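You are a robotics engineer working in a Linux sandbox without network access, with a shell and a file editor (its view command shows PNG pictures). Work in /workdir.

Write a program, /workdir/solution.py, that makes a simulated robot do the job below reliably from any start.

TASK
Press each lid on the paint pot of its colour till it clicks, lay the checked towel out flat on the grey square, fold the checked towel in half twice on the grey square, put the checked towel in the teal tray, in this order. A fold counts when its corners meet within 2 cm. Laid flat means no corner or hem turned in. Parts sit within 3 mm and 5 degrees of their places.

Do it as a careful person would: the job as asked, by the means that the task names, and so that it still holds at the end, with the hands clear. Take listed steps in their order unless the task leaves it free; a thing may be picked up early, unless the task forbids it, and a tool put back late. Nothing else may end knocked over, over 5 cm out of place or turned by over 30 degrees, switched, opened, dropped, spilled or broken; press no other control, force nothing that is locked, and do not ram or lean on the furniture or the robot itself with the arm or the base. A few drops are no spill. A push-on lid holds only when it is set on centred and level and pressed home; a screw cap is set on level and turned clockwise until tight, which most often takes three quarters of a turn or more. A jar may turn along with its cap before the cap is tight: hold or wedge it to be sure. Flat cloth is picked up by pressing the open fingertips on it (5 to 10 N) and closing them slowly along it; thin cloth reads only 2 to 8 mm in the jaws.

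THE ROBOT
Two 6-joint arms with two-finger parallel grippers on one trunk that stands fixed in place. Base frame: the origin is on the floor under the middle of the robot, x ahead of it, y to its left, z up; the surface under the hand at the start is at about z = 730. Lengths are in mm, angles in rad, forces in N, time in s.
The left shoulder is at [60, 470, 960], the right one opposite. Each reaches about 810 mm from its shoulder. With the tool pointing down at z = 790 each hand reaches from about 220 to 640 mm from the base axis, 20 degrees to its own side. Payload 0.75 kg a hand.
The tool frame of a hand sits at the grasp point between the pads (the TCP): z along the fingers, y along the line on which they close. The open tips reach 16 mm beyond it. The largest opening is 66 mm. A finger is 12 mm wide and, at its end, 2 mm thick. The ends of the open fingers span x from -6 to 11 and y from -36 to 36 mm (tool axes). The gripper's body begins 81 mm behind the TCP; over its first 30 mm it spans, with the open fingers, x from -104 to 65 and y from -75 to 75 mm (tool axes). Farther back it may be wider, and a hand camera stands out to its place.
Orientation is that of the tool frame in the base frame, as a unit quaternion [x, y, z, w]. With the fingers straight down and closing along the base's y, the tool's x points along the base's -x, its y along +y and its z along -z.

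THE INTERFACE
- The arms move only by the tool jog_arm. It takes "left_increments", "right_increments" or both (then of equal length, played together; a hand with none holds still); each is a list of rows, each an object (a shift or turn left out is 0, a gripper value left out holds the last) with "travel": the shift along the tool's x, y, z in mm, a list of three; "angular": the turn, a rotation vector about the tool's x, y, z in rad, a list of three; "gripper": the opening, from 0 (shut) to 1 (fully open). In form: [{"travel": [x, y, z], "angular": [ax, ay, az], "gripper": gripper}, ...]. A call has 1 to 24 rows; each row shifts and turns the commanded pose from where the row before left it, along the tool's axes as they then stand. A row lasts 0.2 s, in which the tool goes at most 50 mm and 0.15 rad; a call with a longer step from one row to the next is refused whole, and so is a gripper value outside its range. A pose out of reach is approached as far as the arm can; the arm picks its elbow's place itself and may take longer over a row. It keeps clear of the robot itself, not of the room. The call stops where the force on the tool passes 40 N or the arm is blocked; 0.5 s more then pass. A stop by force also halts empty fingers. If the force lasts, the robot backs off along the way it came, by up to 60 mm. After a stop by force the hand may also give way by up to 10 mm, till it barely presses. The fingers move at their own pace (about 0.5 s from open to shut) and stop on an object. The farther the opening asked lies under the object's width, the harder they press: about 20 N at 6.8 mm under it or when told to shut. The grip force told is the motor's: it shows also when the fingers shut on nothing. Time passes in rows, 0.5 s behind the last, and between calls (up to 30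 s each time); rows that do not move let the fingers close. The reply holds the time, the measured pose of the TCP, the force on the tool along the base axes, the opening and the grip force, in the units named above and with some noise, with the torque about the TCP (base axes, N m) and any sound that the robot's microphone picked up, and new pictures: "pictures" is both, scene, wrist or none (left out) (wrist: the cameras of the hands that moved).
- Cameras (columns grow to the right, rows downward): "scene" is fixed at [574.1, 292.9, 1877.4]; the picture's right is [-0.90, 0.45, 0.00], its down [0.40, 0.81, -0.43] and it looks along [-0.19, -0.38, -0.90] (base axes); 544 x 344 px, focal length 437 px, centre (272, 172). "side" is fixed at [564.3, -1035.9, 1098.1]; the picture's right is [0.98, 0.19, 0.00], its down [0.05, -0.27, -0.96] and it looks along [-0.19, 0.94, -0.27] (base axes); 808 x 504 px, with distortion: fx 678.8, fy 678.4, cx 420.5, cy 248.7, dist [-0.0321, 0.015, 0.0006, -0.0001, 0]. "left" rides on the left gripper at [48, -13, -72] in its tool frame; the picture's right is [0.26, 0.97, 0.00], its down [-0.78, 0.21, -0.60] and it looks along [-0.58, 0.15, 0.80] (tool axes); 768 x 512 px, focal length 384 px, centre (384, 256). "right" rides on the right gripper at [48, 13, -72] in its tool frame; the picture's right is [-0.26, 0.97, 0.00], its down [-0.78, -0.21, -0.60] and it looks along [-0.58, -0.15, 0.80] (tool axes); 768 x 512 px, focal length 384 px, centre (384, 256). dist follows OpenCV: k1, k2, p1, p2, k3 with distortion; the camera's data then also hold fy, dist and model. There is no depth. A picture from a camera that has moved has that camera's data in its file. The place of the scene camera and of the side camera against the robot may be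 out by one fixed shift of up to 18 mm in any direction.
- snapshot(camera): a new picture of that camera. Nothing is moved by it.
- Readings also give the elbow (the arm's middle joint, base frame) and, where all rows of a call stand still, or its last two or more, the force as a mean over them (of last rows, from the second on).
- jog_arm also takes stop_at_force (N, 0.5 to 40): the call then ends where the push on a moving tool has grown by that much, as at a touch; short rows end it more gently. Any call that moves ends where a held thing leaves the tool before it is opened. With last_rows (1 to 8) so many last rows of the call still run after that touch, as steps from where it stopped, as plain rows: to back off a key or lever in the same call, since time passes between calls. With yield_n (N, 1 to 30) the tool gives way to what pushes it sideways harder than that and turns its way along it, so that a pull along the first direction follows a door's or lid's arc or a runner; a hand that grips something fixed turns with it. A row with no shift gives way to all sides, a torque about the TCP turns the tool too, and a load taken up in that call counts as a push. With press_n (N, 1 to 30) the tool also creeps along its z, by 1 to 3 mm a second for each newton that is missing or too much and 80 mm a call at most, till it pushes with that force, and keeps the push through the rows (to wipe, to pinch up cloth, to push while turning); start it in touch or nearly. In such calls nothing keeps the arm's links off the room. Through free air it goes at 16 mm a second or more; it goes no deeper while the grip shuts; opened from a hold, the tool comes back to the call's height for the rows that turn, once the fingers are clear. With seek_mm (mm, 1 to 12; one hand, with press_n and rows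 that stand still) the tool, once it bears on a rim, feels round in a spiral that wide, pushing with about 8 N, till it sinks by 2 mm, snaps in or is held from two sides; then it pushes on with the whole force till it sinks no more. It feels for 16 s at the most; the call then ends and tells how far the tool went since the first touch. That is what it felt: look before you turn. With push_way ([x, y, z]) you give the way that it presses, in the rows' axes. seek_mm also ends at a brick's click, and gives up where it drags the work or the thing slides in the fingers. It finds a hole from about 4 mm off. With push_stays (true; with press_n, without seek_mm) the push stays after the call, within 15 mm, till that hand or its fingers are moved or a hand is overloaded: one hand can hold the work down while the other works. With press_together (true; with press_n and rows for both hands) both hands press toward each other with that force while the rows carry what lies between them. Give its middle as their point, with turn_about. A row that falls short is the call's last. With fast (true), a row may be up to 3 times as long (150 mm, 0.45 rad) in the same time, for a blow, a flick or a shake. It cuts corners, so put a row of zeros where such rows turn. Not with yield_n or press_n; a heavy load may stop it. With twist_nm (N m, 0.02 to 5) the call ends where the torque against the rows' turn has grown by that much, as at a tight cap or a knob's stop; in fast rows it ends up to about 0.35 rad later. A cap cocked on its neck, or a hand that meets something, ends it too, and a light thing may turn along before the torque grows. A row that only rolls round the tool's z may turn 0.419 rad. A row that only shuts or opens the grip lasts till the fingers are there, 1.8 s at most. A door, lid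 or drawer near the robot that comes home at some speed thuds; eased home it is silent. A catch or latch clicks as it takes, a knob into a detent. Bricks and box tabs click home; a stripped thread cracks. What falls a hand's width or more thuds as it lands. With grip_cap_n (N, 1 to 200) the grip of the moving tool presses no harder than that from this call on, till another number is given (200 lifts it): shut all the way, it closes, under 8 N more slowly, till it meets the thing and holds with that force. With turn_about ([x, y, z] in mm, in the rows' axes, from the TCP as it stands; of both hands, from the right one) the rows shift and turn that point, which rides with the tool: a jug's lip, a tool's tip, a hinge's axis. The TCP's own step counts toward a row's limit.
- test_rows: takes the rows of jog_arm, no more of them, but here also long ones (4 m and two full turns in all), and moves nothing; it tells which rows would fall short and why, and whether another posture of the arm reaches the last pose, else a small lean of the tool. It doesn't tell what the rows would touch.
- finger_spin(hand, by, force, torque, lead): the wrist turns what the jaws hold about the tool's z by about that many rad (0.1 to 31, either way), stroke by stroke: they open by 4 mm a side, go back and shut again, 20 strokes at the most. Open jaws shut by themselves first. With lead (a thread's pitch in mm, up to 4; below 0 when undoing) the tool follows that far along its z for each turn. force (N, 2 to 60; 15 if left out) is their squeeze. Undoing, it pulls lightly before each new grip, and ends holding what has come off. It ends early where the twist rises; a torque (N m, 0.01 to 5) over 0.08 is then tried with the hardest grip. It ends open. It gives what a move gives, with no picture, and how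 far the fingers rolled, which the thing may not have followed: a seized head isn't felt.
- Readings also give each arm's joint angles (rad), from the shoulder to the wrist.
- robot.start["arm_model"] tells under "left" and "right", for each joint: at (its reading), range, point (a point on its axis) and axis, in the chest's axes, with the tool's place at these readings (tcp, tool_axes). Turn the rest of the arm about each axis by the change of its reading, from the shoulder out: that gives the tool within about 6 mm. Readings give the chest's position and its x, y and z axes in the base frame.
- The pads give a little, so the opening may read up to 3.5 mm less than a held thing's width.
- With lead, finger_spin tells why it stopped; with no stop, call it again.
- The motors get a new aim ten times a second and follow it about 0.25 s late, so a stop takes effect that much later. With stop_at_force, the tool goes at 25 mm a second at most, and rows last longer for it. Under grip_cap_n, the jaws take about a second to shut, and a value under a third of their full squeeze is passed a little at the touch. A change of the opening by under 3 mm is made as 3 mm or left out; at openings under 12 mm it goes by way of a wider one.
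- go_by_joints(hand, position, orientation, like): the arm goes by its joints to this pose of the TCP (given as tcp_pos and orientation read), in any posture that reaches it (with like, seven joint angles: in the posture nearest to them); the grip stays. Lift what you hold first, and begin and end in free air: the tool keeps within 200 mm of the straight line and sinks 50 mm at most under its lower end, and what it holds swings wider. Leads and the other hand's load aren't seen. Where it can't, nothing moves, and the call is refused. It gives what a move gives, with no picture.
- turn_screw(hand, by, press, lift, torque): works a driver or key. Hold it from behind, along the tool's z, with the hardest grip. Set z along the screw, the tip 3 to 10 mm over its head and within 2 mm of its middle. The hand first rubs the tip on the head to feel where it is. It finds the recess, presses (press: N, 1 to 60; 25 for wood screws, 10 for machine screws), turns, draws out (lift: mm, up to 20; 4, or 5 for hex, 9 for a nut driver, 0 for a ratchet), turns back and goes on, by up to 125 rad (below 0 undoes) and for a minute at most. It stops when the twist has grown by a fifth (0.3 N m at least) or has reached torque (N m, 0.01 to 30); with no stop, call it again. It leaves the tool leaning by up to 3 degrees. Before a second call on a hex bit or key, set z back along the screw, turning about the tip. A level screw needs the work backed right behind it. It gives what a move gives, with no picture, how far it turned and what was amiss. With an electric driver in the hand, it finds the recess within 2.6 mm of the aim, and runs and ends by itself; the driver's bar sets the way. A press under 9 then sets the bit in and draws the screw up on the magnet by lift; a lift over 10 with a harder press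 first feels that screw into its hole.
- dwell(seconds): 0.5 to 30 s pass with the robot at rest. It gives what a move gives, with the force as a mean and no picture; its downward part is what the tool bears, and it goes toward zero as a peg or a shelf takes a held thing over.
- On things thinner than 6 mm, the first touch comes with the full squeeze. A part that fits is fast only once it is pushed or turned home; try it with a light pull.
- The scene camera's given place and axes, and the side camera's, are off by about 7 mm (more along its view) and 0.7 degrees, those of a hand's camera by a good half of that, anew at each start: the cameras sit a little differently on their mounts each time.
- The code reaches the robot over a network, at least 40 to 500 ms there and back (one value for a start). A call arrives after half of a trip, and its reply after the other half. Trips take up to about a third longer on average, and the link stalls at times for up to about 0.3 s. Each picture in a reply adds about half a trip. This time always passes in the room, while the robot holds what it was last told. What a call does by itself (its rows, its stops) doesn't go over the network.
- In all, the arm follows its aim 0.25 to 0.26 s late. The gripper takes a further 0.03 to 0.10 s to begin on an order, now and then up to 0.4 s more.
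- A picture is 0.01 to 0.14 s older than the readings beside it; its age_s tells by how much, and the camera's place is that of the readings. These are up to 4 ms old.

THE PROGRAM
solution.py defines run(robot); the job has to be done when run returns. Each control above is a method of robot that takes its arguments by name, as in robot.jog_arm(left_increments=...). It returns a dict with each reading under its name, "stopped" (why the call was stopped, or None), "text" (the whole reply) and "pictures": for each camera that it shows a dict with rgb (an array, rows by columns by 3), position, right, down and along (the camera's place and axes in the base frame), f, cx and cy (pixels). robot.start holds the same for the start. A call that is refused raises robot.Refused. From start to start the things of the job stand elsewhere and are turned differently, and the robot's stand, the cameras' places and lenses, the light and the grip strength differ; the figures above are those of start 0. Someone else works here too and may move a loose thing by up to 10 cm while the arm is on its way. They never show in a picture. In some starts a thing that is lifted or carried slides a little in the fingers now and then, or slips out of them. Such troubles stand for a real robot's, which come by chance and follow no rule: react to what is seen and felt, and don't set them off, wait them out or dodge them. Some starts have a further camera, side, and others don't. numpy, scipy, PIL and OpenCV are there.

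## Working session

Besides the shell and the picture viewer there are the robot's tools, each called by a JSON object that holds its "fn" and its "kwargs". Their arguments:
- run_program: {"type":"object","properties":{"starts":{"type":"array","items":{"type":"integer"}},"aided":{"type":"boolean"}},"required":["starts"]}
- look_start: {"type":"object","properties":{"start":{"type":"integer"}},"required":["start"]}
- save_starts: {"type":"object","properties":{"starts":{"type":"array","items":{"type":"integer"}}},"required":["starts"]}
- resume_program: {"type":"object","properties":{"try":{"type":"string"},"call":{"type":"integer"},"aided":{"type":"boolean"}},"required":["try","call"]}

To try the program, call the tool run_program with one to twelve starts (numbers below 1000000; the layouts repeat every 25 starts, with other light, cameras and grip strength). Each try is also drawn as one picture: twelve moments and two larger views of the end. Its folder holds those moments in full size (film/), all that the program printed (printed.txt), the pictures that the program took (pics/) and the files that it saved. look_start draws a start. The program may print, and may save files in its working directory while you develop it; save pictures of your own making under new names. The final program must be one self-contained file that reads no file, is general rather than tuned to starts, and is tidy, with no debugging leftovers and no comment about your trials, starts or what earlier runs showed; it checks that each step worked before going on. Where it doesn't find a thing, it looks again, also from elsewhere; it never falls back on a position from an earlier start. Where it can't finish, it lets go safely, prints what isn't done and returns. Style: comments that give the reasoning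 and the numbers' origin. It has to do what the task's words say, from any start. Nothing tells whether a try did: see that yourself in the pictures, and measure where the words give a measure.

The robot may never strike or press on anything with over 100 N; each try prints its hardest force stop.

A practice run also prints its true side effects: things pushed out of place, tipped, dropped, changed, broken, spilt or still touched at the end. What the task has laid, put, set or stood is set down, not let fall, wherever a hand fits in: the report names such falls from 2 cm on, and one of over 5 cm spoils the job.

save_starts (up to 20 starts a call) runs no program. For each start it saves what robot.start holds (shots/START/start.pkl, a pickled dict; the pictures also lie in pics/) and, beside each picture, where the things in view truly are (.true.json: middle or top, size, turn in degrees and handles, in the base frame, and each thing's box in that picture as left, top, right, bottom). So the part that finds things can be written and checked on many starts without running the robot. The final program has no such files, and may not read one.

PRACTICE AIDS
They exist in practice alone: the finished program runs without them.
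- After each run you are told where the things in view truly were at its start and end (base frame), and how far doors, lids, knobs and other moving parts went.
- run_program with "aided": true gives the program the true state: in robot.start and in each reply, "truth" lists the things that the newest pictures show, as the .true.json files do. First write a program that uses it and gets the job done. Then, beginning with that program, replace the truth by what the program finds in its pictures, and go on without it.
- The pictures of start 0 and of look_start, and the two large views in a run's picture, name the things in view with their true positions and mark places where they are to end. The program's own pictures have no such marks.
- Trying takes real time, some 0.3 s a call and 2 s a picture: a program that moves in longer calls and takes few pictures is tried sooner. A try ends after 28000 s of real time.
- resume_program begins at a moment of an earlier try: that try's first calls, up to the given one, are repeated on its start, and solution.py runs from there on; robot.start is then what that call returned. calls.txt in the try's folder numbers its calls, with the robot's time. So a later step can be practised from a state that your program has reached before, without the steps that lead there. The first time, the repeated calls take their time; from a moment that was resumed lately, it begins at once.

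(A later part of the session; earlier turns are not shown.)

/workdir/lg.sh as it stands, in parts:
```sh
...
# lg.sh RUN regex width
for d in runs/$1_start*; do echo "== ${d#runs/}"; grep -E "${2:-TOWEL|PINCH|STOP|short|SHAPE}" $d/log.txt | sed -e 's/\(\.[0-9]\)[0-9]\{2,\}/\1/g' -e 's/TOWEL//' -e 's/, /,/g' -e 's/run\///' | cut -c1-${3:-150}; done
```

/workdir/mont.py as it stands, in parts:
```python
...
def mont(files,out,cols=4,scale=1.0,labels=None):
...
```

```bash
cd /workdir; for s in 0 1; do echo == $s; grep -E "HEMS|SHAPE|TIP|PINCH|TAUT|TOWEL|STOP|short" runs/070_start$s/log.txt | sed -e 's/\(\.[0-9]\)[0-9]\{2,\}/\1/g' -e 's/, /,/g' | cut -c1-170; done
```

```text
== 0
#39 run/set_on r t=91/138 [ 321.2 -512.1  766. ] roll 0.3 lean 0 F [1 0 1] w 33.6 19.8 STOP  the force on the tool changed by as much as heard: snap
TIP [122.6 -40.2] -132 depth 43
PINCH left [ 90.9 -72.4] twist 45 6.9 16.7
#81 run/set_on r t=184/325 [ 371.2 -513.4  765.3] roll -0.4 lean 0 F [0 0 6] w 33.0 20.3 STOP  the force on the tool changed by as much as
#100 run/set_on r t=217/382 [ 427.1 -515.5  767.4] roll 0.1 lean 1 F [0 0 6] w 33.6 20.2 STOP  the force on the tool changed by as much as
#121 run/set_on r t=256/454 [ 483.6 -516.7  766.3] roll -0.4 lean 0 F [-2  1  6] w 33.0 19.8 STOP  the force on the tool changed by as much as
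HEMS 0.28 [] []
TIP [195.9 330.2] 165 depth 42
PINCH left [155.  343.9] twist 0 4.5 20.3
#147 TOWEL drawn [[61,278,1],[133,300,30],[112,503,5],[120,436,1]] 0.25 786.0 edges [ 80.7 205.6  67.6 168.7]
#150 TOWEL step0 [[61,278,1],[133,301,30],[104,516,20],[120,436,1]] 0.26 787.0 edges [ 81.  217.2  83.8 168.7]
HEMS 0.21 [0.16] []
TIP [ 12.7 272.3] 53 depth 42
PINCH left [ 39.4 305.9] twist 120 2.7 20.1
#171 TOWEL drawn [[95,582,1],[60,545,6],[63,192,12],[107,263,3]] 0.36 781.0 edges [ 51.2 353.1  84.  319.2]
TIP [139.1 196.4] 139 depth 42
PINCH right [106.  226.2] twist -60 2.4 20.4
TAUT 328 [ 8.7 10.4 12.5 14.4 18. ]
#196 TOWEL step0 [[276,458,2],[132,336,1],[228,39,12],[159,108,1]] 0.5 764.0 edges [188.7 312.3  98.2 369. ]
HEMS 0.51 [0.07,0.11] []
TIP [134.  335.5] -18 depth 43
PINCH left [173.3 322.8] twist 0 2.4 20.1
#216 TOWEL drawn [[93,458,1],[91,558,35],[88,246,1],[69,150,14]] 0.54 776.0 edges [105.6 313.9  98.7 309.2]
#219 TOWEL step0 [[94,459,1],[81,570,1],[88,246,1],[69,150,14]] 0.57 765.0 edges [111.8 324.1  98.7 310.3]
HEMS 0.46 [0.07,0.0,0.02,0.0] []
TIP [ 61.4 137.7] 88 depth 42
PINCH left [ 61.2 181.8] twist -45 2.1 20.1
#239 TOWEL drawn [[87,244,1],[120,136,1],[139,410,6],[94,542,12]] 0.49 772.0 edges [112.9 274.7 139.6 298.3]
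TIP [122.3 139.6] 112 depth 42
PINCH right [109.3 185.8] twist 0 2.4 14.9
TAUT 414 [ 9.3 11.5 12.   9.5  9.4 11.9 14.7 15.9 21.3]
#268 TOWEL step0 [[78,156,1],[275,12,1],[124,336,1],[284,441,13]] 0.56 757.0 edges [244.  357.5 191.8 351.9]
HEMS 0.58 [0.7,0.04] [0.86]
TIP [287.3 441.5] -74 depth 43
PINCH left [291.8 397.1] twist 0 3.0 19.5
TIP [ 85.9 157.5] 6 depth 42
PINCH right [128.8 162.8] twist 0 2.1 20.5
TAUT 324 [11.5 11.8 12.1 15.4 22.2]
#299 TOWEL hem [[146,27,290],[153,48,84],[179,413,104],[141,378,296]] 0.1 1051.0 edges [207.2 366.5 198.8 351.1]
#303 TOWEL laid [[78,29,2],[308,55,1],[285,418,18],[70,376,8]] 0.78 761.0 edges [231.5 364.1 219.3 347.1]
#305 lay_by_hem/smooth_down/press l t=642/1515 [244.4 302.4 734.5] roll -0.5 lean 1 F [ 3 -3 -3] w 50.4 0.0  left hand out of reach,approached as far as the arm can: row 
#307 lay_by_hem/smooth_down/press r t=645/1527 [264.3 -19.9 733.3] roll -0.4 lean 0 F [ 4  4 12] w 24.9 0.1  right hand out of reach,approached as far as the arm can: row
#309 TOWEL step0 [[54,24,1],[307,54,1],[285,418,18],[50,380,19]] 0.91 750.0 edges [254.8 365.1 238.1 356.5]
SHAPE [275. 395.] off [  0.9  -4.8  -7.  -24.4] dent 17.6 wave 23.6 area 0.93 sq 0.91 [42.1 22.2] [319.9 428.5]
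HEMS 0.93 [0.88,0.78] [0.9,0.89]
TIP [281. 418.] -133 depth 42
PINCH left [252.5 387.2] twist 0 2.4 20.3
TIP [306.4  52.2] 144 depth 43
PINCH right [274.1  80. ] twist 0 11.1 14.8
TAUT 333 [ 8.6 10.8 10.8 16. ]
#339 TOWEL hem [[155,23,89],[171,32,281],[192,409,296],[156,399,90]] 0.09 1051.0 edges [192.9 377.9 209.4 376. ]
#343 TOWEL laid [[72,21,1],[264,46,0],[295,392,7],[86,401,18]] 0.74 764.0 edges [193.6 347.5 209.5 380.6]
#349 TOWEL step0 [[74,29,1],[307,56,6],[322,392,1],[101,412,18]] 0.86 755.0 edges [234.6 336.4 222.6 384.3]
SHAPE [275. 395.] off [  0.8 -16.   -1.5 -48.9] dent 11.9 wave 11.5 area 0.89 sq 0.97 [76.1 25. ] [337.9 425.5]
HEMS 0.89 [0.93,0.94] [1.03,1.13]
TIP [105.8 418.9] -56 depth 43
PINCH left [128.8 383.2] twist 0 2.4 20.0
TIP [72.7 42.9] 45 depth 43
PINCH right [104.2  73.6] twist 0 2.4 20.4
TAUT 332 [11.6  9.8 12.  18.5]
#379 TOWEL hem [[154,29,283],[159,71,97],[210,435,117],[147,409,303]] 0.12 1060.0 edges [190.7 368.1 198.1 380.6]
#383 TOWEL laid [[89,32,2],[290,74,1],[271,438,14],[74,404,16]] 0.77 771.0 edges [205.3 364.7 199.9 372.6]
#385 lay_by_hem/smooth_down/press l t=801/1958 [246.5 309.  731. ] roll -0.4 lean 1 F [ 4 -2  1] w 49.5 0.0  left hand out of reach,approached as far as the arm can: row 
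#387 lay_by_hem/smooth_down/press r t=804/1967 [263.8 -15.6 733.9] roll -0.8 lean 1 F [ 4  8 10] w 25.5 1.2  right hand out of reach,approached as far as the arm can: row
#389 TOWEL step0 [[110,29,1],[288,77,1],[266,443,15],[35,395,11]] 0.83 758.0 edges [184.4 366.9 236.  373.7]
HEMS 0.83 [0.78,0.94,0.9] [0.82,0.95,1.01]
#399 TOWEL step0 [[110,29,1],[288,77,1],[266,443,15],[35,395,11]] 0.83 758.0 edges [184.4 366.9 236.  373.7]
HEMS 0.83 [0.79,0.91] [0.84,0.92]
TIP [262.  443.1] -127 depth 42
PINCH left [235.3 408.6] twist 0 2.4 19.9
TIP [293.8  61.3] 126 depth 42
PINCH right [270.4  96.4] twist 0 2.4 19.9
TAUT 333 [11.7 11.  14.  17.9 27. ]
#429 TOWEL hem [[161,30,75],[158,37,291],[190,409,302],[153,418,88]] 0.1 1049.0 edges [216.1 373.5 217.4 388.3]
#433 TOWEL laid [[53,31,1],[273,47,1],[295,397,5],[85,418,17]] 0.79 757.0 edges [220.6 350.7 211.4 388.7]
#439 TOWEL step0 [[67,22,1],[317,40,1],[323,399,1],[86,410,17]] 0.89 757.0 edges [250.6 359.1 237.8 388.8]
SHAPE [275. 395.] off [  0.1  -8.8   2.1 -39.2] dent 9.0 wave 13.7 area 0.93 sq 0.97 [66.5 19.1] [341. 421.]
HEMS 0.93 [0.87,0.95] [0.93,1.19]
TIP [70.1 22.9] 49 depth 42
PINCH left [99.6 54. ] twist 0 2.4 19.9
#459 TOWEL drawn [[96,556,22],[29,358,5],[133,122,1],[102,229,6]] 0.46 773.0 edges [209.7 257.9 111.5 327.4]
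TIP [135.2 126.3] 109 depth 43
PINCH right [122.9 171. ] twist 0 3.0 16.6
TAUT 444 [10.3  8.1  9.5 10.3  9.1  9.9 11.2 12.4 14.7 18.2]
#489 TOWEL step0 [[315,463,1],[150,295,1],[277,-16,1],[91,167,1]] 0.58 744.0 edges [235.5 335.9 260.9 371.2]
HEMS 0.57 [0.34,0.1] []
TIP [ 94.  169.2] 4 depth 43
PINCH left [138.3 171. ] twist 0 0.0 4.2
TIP [ 99.2 149.6] 10 depth 50
PINCH left [146.5 159.2] twist 0 2.4 15.2
#519 TOWEL drawn [[90,225,1],[79,171,14],[108,468,3],[90,553,44]] 0.48 786.0 edges [ 56.6 298.6  96.1 330.8]
TIP [ 88.5 159.4] 78 depth 43
PINCH right [ 97.2 203. ] twist 0 1.8 20.1
TAUT 410 [11.   8.4 10.5 10.5 10.   8.9 12.2 14.  13.8 19.7]
#549 TOWEL step0 [[87,146,1],[260,4,16],[111,311,1],[325,421,21]] 0.54 759.0 edges [224.3 341.6 241.4 364.2]
== 1
#43 run/set_on r t=89/151 [ 307.9 -483.7  766.5] roll 0.1 lean 0 F [-1  1 -1] w 33.0 23.9 STOP  the force on the tool changed by as much as heard: snap
#60 run/set_on r t=117/203 [ 358.6 -482.8  768. ] roll 0.1 lean 0 F [0 0 3] w 33.1 23.6 STOP  the force on the tool changed by as much as heard: snap
#77 run/set_on r t=144/248 [ 410.1 -481.2  766.2] roll -0.1 lean 0 F [-1 -1  6] w 33.5 23.9 STOP  the force on the tool changed by as much as
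#100 run/set_on r t=186/313 [ 468.8 -481.   767.4] roll -0.1 lean 0 F [-2 -1  6] w 32.9 24.1 STOP  the force on the tool changed by as much as
HEMS 0.26 [0.0,0.05] []
TIP [28.4  1.9] -57 depth 47
PINCH left [ 49.5 -40.2] twist 0 3.6 14.6
#126 TOWEL drawn [[113,556,28],[90,507,23],[128,243,10],[68,307,5]] 0.31 794.0 edges [ 54.4 267.   87.9 254.1]
#129 TOWEL step0 [[144,555,4],[98,521,12],[130,243,8],[68,307,5]] 0.33 783.0 edges [ 57.8 279.9  89.2 259.4]
HEMS 0.33 [0.23] []
TIP [130.4 246.5] 127 depth 44
PINCH left [104.1 279.5] twist 0 2.2 15.0
#149 TOWEL drawn [[155,115,2],[135,194,3],[101,546,1],[45,449,1]] 0.42 766.0 edges [ 81.5 353.6 112.  351.6]
TIP [157.5 117.6] 117 depth 43
PINCH right [137.8 156.4] twist -15 3.0 15.1
TAUT 453 [11.4 10.7 10.   9.4 11.6 11.2 11.7 13.9 15.8 20.8]
#179 TOWEL step0 [[261,-12,1],[77,162,6],[289,470,3],[115,332,4]] 0.57 746.0 edges [253.3 373.9 222.1 373.7]
HEMS 0.58 [0.74,0.14] [0.9]
TIP [297.2 464.7] -97 depth 42
PINCH left [291.9 422.8] twist -30 3.4 15.5
TIP [ 86.9 170.6] 8 depth 43
PINCH right [130.8 180.8] twist 0 2.3 15.1
TAUT 315 [10.3 11.3 16.7 20.7]
#209 TOWEL hem [[155,27,83],[145,27,297],[154,395,300],[160,404,86]] 0.15 1051.0 edges [214.2 368.1 214.3 377. ]
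#213 TOWEL laid [[307,19,4],[75,29,17],[79,384,9],[303,401,1]] 0.81 767.0 edges [232.6 355.1 224.8 382. ]
#219 TOWEL step0 [[294,16,4],[23,23,7],[30,387,12],[292,403,1]] 0.94 754.0 edges [271.1 364.1 262.7 387. ]
SHAPE [275. 395.] off [-14.    4.8  -3.5 -14.1] dent 7.8 wave 15.3 area 0.96 sq 0.84 [18.6 13.1] [297.9 406. ]
HEMS 0.96 [0.63,0.83] [0.73,0.98]
TIP [ 40.8 394.7] -30 depth 45
PINCH left [ 78.7 370.4] twist 0 2.9 15.0
TIP [20.6 40.4] 39 depth 43
PINCH right [54.6 68. ] twist 0 2.5 14.8
TAUT 324 [11.1 12.7 16.5 22.7]
#249 TOWEL hem [[168,40,77],[142,36,286],[152,398,309],[189,416,93]] 0.1 1051.0 edges [210.6 362.9 219.9 376.9]
#253 TOWEL laid [[314,38,6],[74,29,8],[77,382,20],[272,423,1]] 0.78 766.0 edges [240.2 353.2 200.2 387.3]
#259 TOWEL step0 [[300,28,6],[25,23,5],[17,402,3],[274,418,1]] 0.93 751.0 edges [275.  379.1 257.5 390.9]
SHAPE [275. 395.] off [  0.7   2.5  -0.5 -44.7] dent 6.0 wave 27.0 area 0.93 sq 0.88 [17.5 19.1] [303.2 419.4]
HEMS 0.93 [0.69,0.68] [0.79,0.82]
TIP [ 18.7 397.7] -21 depth 42
PINCH left [ 58.8 380.9] twist 0 2.2 14.1
TIP [26.2 32.4] 40 depth 43
PINCH right [58.4 61.3] twist 0 2.5 14.9
TAUT 336 [11.8 10.6 10.9 13.  19.6]
#290 TOWEL hem [[162,34,82],[146,35,282],[151,416,295],[158,418,95]] 0.09 1050.0 edges [200.6 381.3 200.1 384.2]
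#294 TOWEL laid [[312,41,5],[74,44,4],[78,408,11],[265,425,1]] 0.79 765.0 edges [238.  364.1 188.  386.9]
#300 TOWEL step0 [[297,31,5],[54,58,1],[58,400,1],[269,422,1]] 0.85 758.0 edges [244.5 342.  212.1 392. ]
HEMS 0.84 [0.51,0.86] [0.55,1.04]
TIP [ 59.4 396.2] -12 depth 43
PINCH left [ 99.8 386.3] twist 0 2.6 14.9
TIP [57.1 32.4] 46 depth 43
PINCH right [84.7 62.5] twist 0 2.3 14.9
TAUT 340 [10.2 10.7  9.6 14.7 18.9]
#329 TOWEL hem [[163,45,119],[136,47,264],[159,411,231],[173,427,146]] 0.12 1048.0 edges [147.5 366.2  87.6 383.1]
#333 TOWEL laid [[264,51,6],[99,59,0],[125,414,1],[217,435,1]] 0.61 763.0 edges [165.3 356.   94.4 386.9]
#339 TOWEL step0 [[272,52,6],[100,56,1],[121,419,6],[217,435,1]] 0.68 753.0 edges [172.1 363.6  97.5 387. ]
HEMS 0.68 [0.59,0.81] [0.65,1.05]
TIP [ 57.9 412.6] -38 depth 43
#352 take/pinch/caught l t=627/1656 [320.5 296.2 749.3] roll 0.2 lean 0 F [0 0 1] w 0.0 18.7 STOP  the held thing left the tool; the commanded
PINCH left [ 91.6 386.1] twist 0 0.0 18.7
TIP [ 42.2 408.5] -40 depth 50
PINCH left [ 79.9 374.6] twist 0 2.6 14.8
#367 TOWEL drawn [[116,213,4],[68,233,1],[75,590,5],[154,531,1]] 0.42 783.0 edges [ 52.1 357.1  98.7 320.3]
TIP [200.  221.5] 139 depth 42
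PINCH right [167.6 253.3] twist -74 3.8 15.0
TAUT 312 [10.8 11.1 12.7 14.8 21.2]
#392 TOWEL step0 [[228,-2,1],[158,43,25],[183,401,11],[235,319,13]] 0.47 768.0 edges [ 86.6 359.1  97.1 321.3]
HEMS 0.49 [0.6,0.41,0.8,0.33,0.22] [0.62,0.47,0.9]
TIP [187.  397.5] -52 depth 42
PINCH left [214.  362.7] twist 0 2.7 14.6
TIP [146.6  58. ] 13 depth 43
PINCH right [190.6  69.9] twist 0 2.3 14.9
TAUT 317 [12.1 16.6 14.  21.4]
#420 TOWEL hem [[133,9,100],[128,52,285],[146,408,301],[168,384,88]] 0.1 1051.0 edges [190.  356.8 215.5 376.8]
#424 TOWEL laid [[252,-5,2],[62,62,19],[75,396,7],[291,382,1]] 0.71 760.0 edges [202.2 334.5 216.5 389. ]
#430 TOWEL step0 [[265,-9,2],[10,30,20],[19,390,1],[286,378,1]] 0.9 750.0 edges [258.6 360.6 267.3 387.6]
SHAPE [275. 395.] off [ -0.1 -40.4  -4.8 -17.6] dent 7.0 wave 22.3 area 0.91 sq 0.84 [ 10.4 -13.9] [286.9 397. ]
HEMS 0.91 [0.79,0.55] [0.9,0.74]
TIP [286.5 377.1] -139 depth 42
PINCH left [253.2 349.5] twist 0 2.5 15.0
TIP [267.2 -10.7] 132 depth 43
PINCH right [237.5  20.6] twist 0 2.5 14.0
TAUT 341 [11.9 10.9  9.7 13.7 17. ]
#461 TOWEL hem [[164,24,302],[142,52,96],[164,418,74],[184,422,288]] 0.12 1048.0 edges [209.1 367.3 215.  398.7]
#465 TOWEL laid [[268,39,1],[64,48,13],[51,425,1],[286,392,1]] 0.75 761.0 edges [204.6 377.4 237.3 353.5]
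#471 TOWEL step0 [[316,36,1],[71,44,20],[58,427,1],[298,393,1]] 0.89 752.0 edges [245.9 383.7 242.4 357.5]
SHAPE [275. 395.] off [  4.1 -13.2 -13.9 -28.9] dent 20.9 wave 13.9 area 0.91 sq 0.87 [50. 34.] [325.5 430. ]
HEMS 0.91 [0.66,0.89] [0.71,1.06]
TIP [ 61.1 426.7] -45 depth 42
PINCH left [ 91.6 396.4] twist 0 2.5 14.5
TIP [69.6 53.4] 39 depth 43
PINCH right [101.7  80. ] twist 0 2.2 14.4
TAUT 321 [12.2 13.5 17.9 25.5]
#501 TOWEL hem [[158,6,98],[126,51,280],[161,415,280],[175,389,73]] 0.12 1046.0 edges [190.2 365.7 209.1 384.2]
#505 TOWEL laid [[297,-3,1],[57,49,10],[73,398,1],[308,386,10]] 0.82 756.0 edges [245.7 349.5 235.5 389.3]
#511 TOWEL step0 [[280,-7,1],[17,25,20],[23,401,5],[295,386,10]] 0.98 750.0 edges [265.6 376.3 272.5 393.4]
SHAPE [275. 395.] off [ -1.  -11.    3.4   2.4] dent 12.7 wave 11.8 area 0.99 sq 0.86 [ 11.5 -10.4] [298.7 401.2]
HEMS 0.99 [0.72,0.79] [0.83,0.9]
TIP [ 26.6 400.6] -48 depth 42
PINCH left [ 53.7 369.3] twist 0 2.3 14.7
TIP [16.1 40. ] 18 depth 43
PINCH right [55.5 56.7] twist 0 2.2 14.4
TAUT 316 [10.8 13.6 20.4]
#540 TOWEL hem [[161,5,97],[135,60,272],[151,413,290],[174,392,78]] 0.1 1048.0 edges [185.3 353.8 214.3 387.7]
#544 TOWEL laid [[275,-5,1],[67,71,12],[72,388,1],[297,382,10]] 0.76 756.0 edges [221.7 317.2 225.3 387.7]
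#550 TOWEL step0 [[267,-14,1],[24,61,1],[29,393,1],[295,378,10]] 0.87 753.0 edges [254.3 332.  266.6 393.1]
```

```bash
cd /workdir; cat outl.py; ls runs/070_start0 | grep -E '^o' | tr '\n' ' '; cat mont.py
```

```text
import sys,glob,subprocess
run,key=sys.argv[1],sys.argv[2]; fs=[]
for d in sorted(glob.glob(f'/workdir/runs/{run}_start*')):
    want=False
    for l in open(d+'/log.txt'):
        if key in l: want=True
        if l.startswith('OUTLINE') and want: fs.append(f'{d[9:]}/o{int(l.split()[1]):03d}.png'); want=False
subprocess.run(['python3','mont.py','tmp/m.png',sys.argv[3],sys.argv[4]]+fs)
o048.png o050.png o130.png o132.png o134.png o154.png o156.png o173.png o175.png o201.png o203.png o223.png o225.png o241.png o243.png o275.png o277.png o285.png o316.png o318.png o326.png o356.png o358.png o366.png o396.png o398.png o405.png o407.png o415.png o444.png o446.png o461.png o463.png o496.png o498.png o506.png o521.png o523.png o556.png import sys,cv2,numpy as np
def mont(files,out,cols=4,scale=1.0,labels=None):
    ims=[cv2.imread(f) if isinstance(f,str) else f for f in files]
    ims=[cv2.resize(i,None,fx=scale,fy=scale,interpolation=cv2.INTER_AREA) for i in ims]
    h=max(i.shape[0] for i in ims);w=max(i.shape[1] for i in ims)
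    rows=(len(ims)+cols-1)//cols
    M=np.zeros((rows*h,cols*w,3),np.uint8)
    for k,i in enumerate(ims):
        r,c=divmod(k,cols);M[r*h:r*h+i.shape[0],c*w:c*w+i.shape[1]]=i
        lab=labels[k] if labels else (files[k][-22:] if isinstance(files[k],str) else str(k))
        cv2.putText(M,lab,(c*w+3,r*h+14),0,0.45,(0,255,255),1)
    cv2.imwrite(out,M)
if __name__=='__main__':
    mont(sys.argv[4:],sys.argv[1],int(sys.argv[2]),float(sys.argv[3]))
```

```bash
cd /workdir; for s in 2 7 8 12 17 19 23 24; do echo == $s; grep -E "HEMS|SHAPE" runs/070_start$s/log.txt | sed -e 's/, /,/g' | cut -c1-110; done
```

```text
== 2
HEMS 0.26 [] []
HEMS 0.34 [0.02] []
HEMS 0.45 [0.33] []
HEMS 0.44 [0.01,0.02] []
HEMS 0.56 [0.04,0.63] [0.81]
HEMS 0.86 [0.3,0.59,0.74] [0.59,0.94]
HEMS 0.73 [] []
HEMS 0.46 [] []
HEMS 0.54 [0.67,0.22] [0.77]
SHAPE [275. 395.] off [ -4.7 -18.   -4.2 -29.3] dent 9.8 wave 8.2 area 0.91 sq 0.81 [22.7 10.1] [304.2 437. ]
HEMS 0.91 [0.68,0.71] [0.74,0.88]
HEMS 0.86 [0.64,0.7] [0.69,0.87]
== 7
HEMS 0.38 [0.3,0.41,0.51] [0.6,0.64]
HEMS 0.81 [0.52] [0.59]
HEMS 0.88 [0.52,0.77] [0.6,0.96]
HEMS 0.9 [0.64,0.47] [0.7,0.65]
HEMS 0.81 [0.64,0.66] [0.71,0.82]
HEMS 0.73 [0.66,0.76] [0.74,0.9]
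HEMS 0.54 [0.09,0.53] [0.63]
SHAPE [275. 395.] off [-39.6 -53.3 -21.9   4.9] dent 27.0 wave 26.8 area 0.83 sq 0.67 [24.5 71.5] [299. 457.]
HEMS 0.83 [0.05,0.57,0.0] [0.67]
HEMS 0.83 [0.43,0.55,0.0] [0.49,0.72]
HEMS 0.79 [0.68,0.68] [0.72,0.84]
HEMS 0.67 [0.65,0.84] [0.73,1.01]
== 8
HEMS 0.3 [0.26,0.25,0.18] []
HEMS 0.3 [0.36,0.25] []
HEMS 0.57 [0.42,0.83] [0.53,1.07]
HEMS 0.78 [0.61,0.57] [0.71,0.71]
SHAPE [275. 395.] off [  2.8 -30.5   0.6   6.6] dent 13.0 wave 7.5 area 0.95 sq 0.89 [ 56.  -16.9] [328.8 400.
HEMS 0.95 [0.71,0.92] [0.79,1.2]
SHAPE [275. 395.] off [ -7.1 -55.8  -7.5 -34.2] dent 5.7 wave 26.2 area 0.84 sq 0.87 [23.1 25.2] [291.5 418. ]
HEMS 0.84 [0.67,0.4] [0.78,0.52]
SHAPE [275. 395.] off [  6.8 -45.2 -20.3 -24. ] dent 15.5 wave 22.8 area 0.86 sq 0.83 [65.  -6.5] [330.3 404.1
HEMS 0.86 [0.34,0.38,0.88] [1.15]
SHAPE [275. 395.] off [ -6.  -42.3  -8.7 -42.2] dent 8.2 wave 23.7 area 0.84 sq 0.92 [16.4 26.5] [273.5 422.5]
HEMS 0.84 [0.82,0.66] [0.92,0.8]
HEMS 0.56 [0.37,0.0,0.52] []
HEMS 0.51 [0.48] [0.61]
HEMS 0.77 [0.01,0.07,0.0] []
== 12
HEMS 0.29 [0.0,0.03] []
HEMS 0.35 [0.32,0.4] []
HEMS 0.65 [0.02,0.03,0.13] []
HEMS 0.58 [0.07,0.56,0.68] [0.83]
HEMS 0.74 [0.84,0.74] [0.94,0.89]
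SHAPE [275. 395.] off [ -2.1 -50.5 -14.5 -32.8] dent 5.7 wave 16.3 area 0.84 sq 0.87 [77.5 16. ] [339.8 424. ]
HEMS 0.84 [0.52,0.52,0.93] [1.18]
HEMS 0.74 [0.93,0.86] [1.11,0.96]
HEMS 0.5 [0.02,0.54] [0.8]
HEMS 0.49 [0.53] []
HEMS 0.4 [0.77] []
HEMS 0.56 [0.14,0.86] [1.05]
== 17
HEMS 0.31 [] []
HEMS 0.33 [0.51,0.38] [0.52]
HEMS 0.4 [0.03,0.1] []
HEMS 0.29 [0.17] []
HEMS 0.37 [0.51] []
HEMS 0.58 [0.17,0.48] [0.59]
HEMS 0.71 [0.37,0.67,0.62] [0.78,0.8]
HEMS 0.53 [0.09,0.48,0.58,0.58] [0.49,0.69,0.71]
HEMS 0.7 [0.04,0.9] [1.04]
HEMS 0.79 [0.55,0.38] [0.69]
HEMS 0.78 [0.76,0.81,0.62] [0.79,0.81,0.84]
== 19
HEMS 0.28 [0.0,0.02] []
HEMS 0.41 [0.2,0.03] []
HEMS 0.49 [0.02,0.32] []
HEMS 0.37 [0.05,0.19] []
HEMS 0.45 [0.84,0.14] []
HEMS 0.54 [0.01] []
HEMS 0.56 [0.09,0.71] []
HEMS 0.37 [0.17] []
HEMS 0.48 [0.31,0.25,0.47,0.09] [0.69]
HEMS 0.47 [0.22] []
HEMS 0.56 [0.52,0.09] []
== 23
HEMS 0.25 [0.0] []
HEMS 0.28 [0.47] [0.58]
HEMS 0.34 [0.35,0.33,0.7] [0.83]
HEMS 0.31 [0.0,0.57,0.63] [0.65,0.73]
HEMS 0.28 [0.53,0.7] [0.6,0.8]
HEMS 0.48 [0.23,0.23,0.26,0.07,0.19,0.75,0.67] [0.9,0.83]
HEMS 0.43 [0.42] [0.58]
HEMS 0.52 [0.62,0.47,0.46] [0.78,0.58,0.57]
HEMS 0.53 [0.43,0.47] [0.51,0.61]
HEMS 0.54 [0.6,0.52] [0.7,0.63]
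HEMS 0.43 [0.19,0.16,0.05,0.01] []
== 24
HEMS 0.22 [] []
HEMS 0.31 [0.05,0.26,0.26] []
HEMS 0.55 [0.19,0.9] [1.13]
HEMS 0.64 [0.74,0.0,0.63] [0.75,0.78]
HEMS 0.71 [0.73,0.36,0.74] [0.81,0.98]
HEMS 0.13 [] []
HEMS 0.51 [0.73] [0.89]
HEMS 0.59 [0.0,0.0,0.57] [0.67]
HEMS 0.67 [0.0,0.0,0.0,0.86] [1.05]
HEMS 0.57 [] []
HEMS 0.56 [0.53,0.1] [0.65]
```

```bash
cd /workdir; cat > hemsheet.py <<'EOF'
import sys,glob,re,cv2
from mont import mont
run=sys.argv[1]; starts=sys.argv[2].split(','); lo=float(sys.argv[3]); cols=int(sys.argv[4]); sc=float(sys.argv[5])
fs=[];ls=[]
for s in starts:
    d=f'runs/{run}_start{s}'; last=None
    for l in open(d+'/log.txt'):
        if l.startswith('OUTLINE'): last=int(l.split()[1])
        if l.startswith('HEMS') and float(l.split()[1])>=lo:
            fs.append(f'{d}/o{last:03d}.png'); ls.append(f's{s} #{last} {l.split()[1]}')
mont(fs,'tmp/m.png',cols,sc,ls); print(len(fs))
EOF
python3 hemsheet.py 070 0,1 0.7 5 0.75
```

```text
11
```

View /workdir/tmp/m.png

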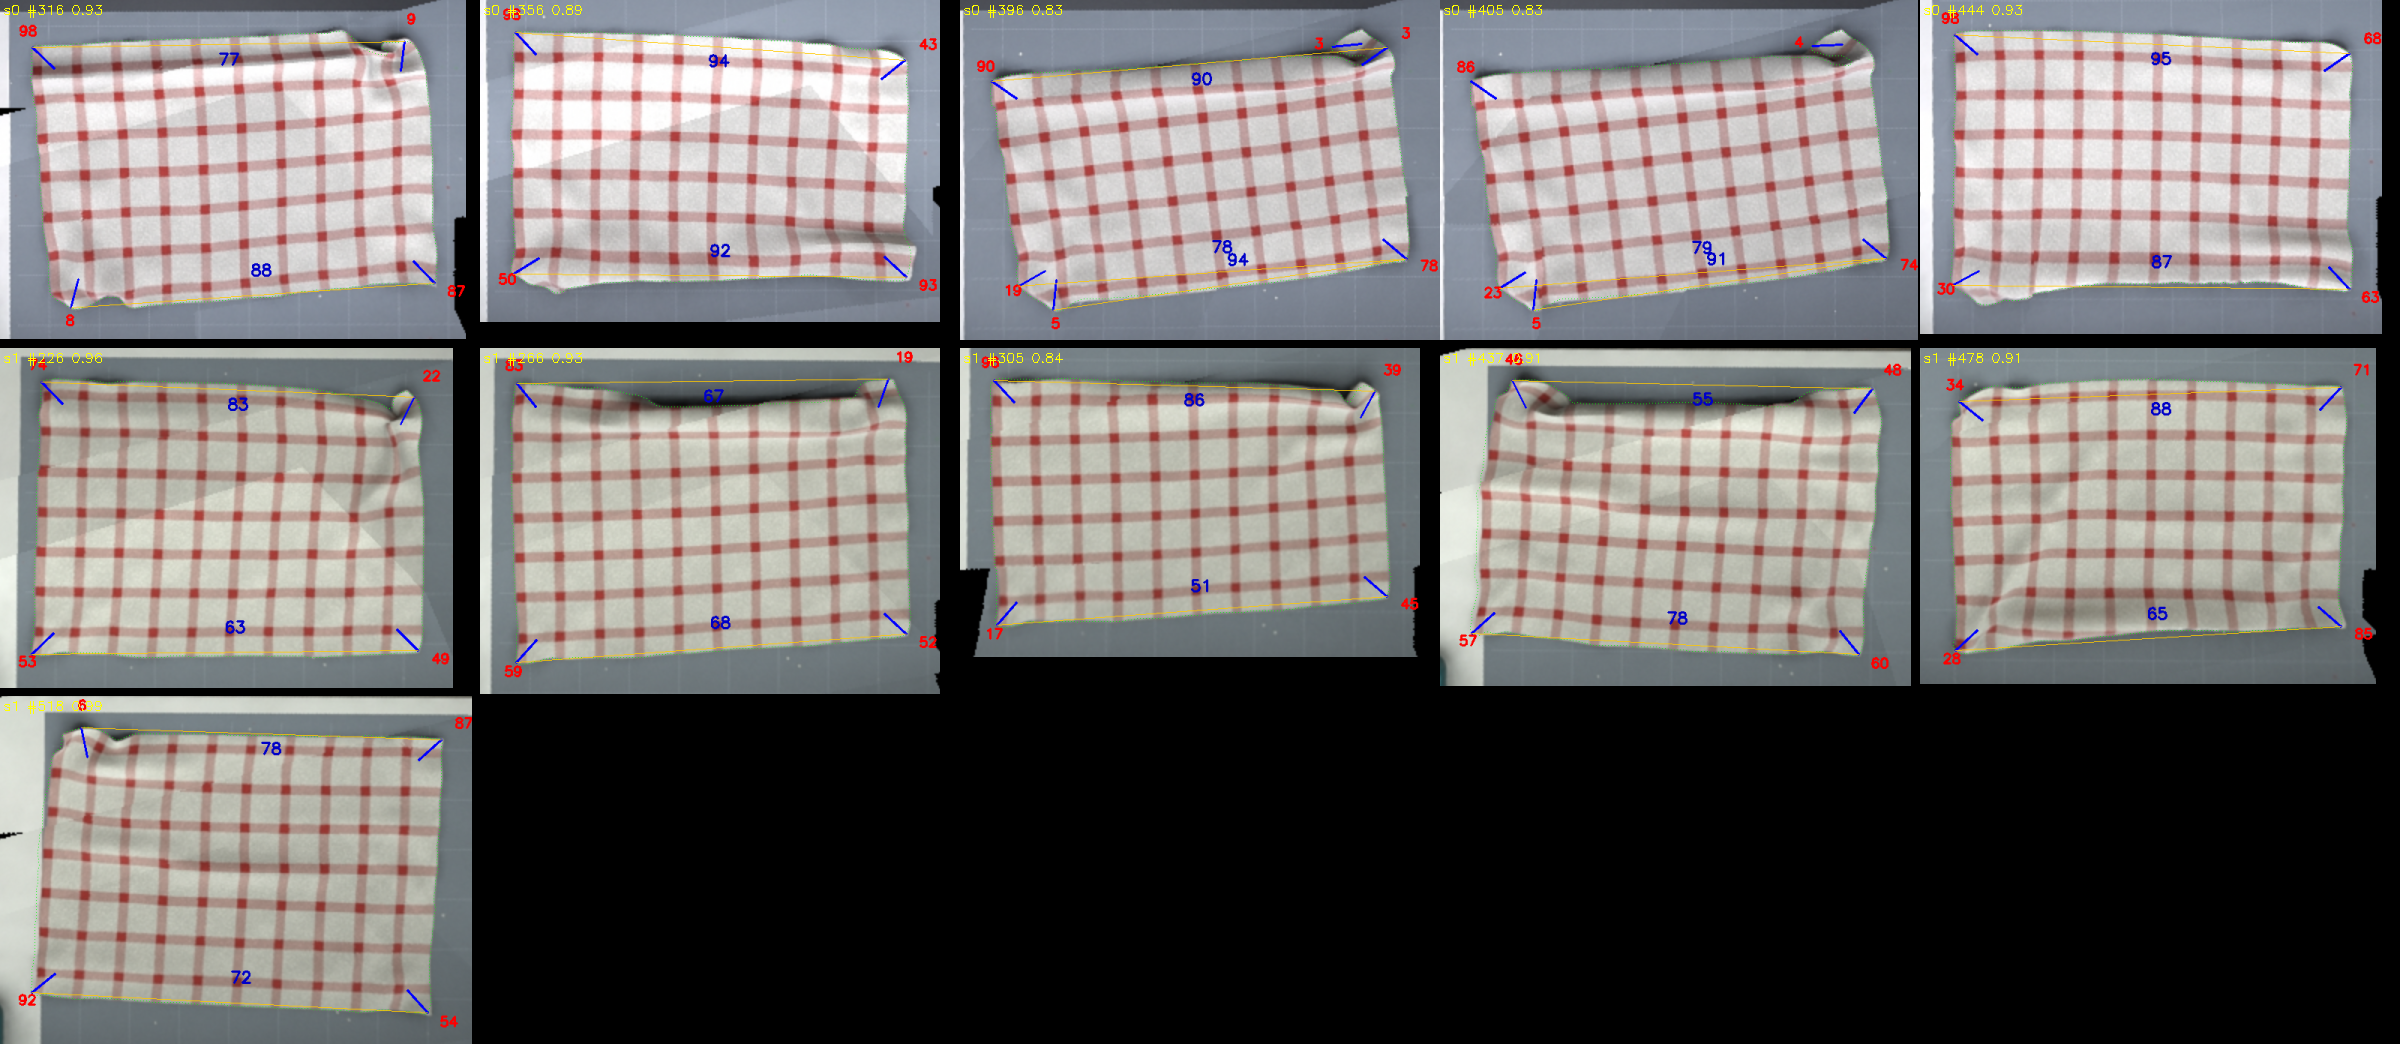

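```bash
cd /workdir; python3 hemsheet.py 070 2,7,8,12,17 0.7 7 0.55
```

```text
25
```

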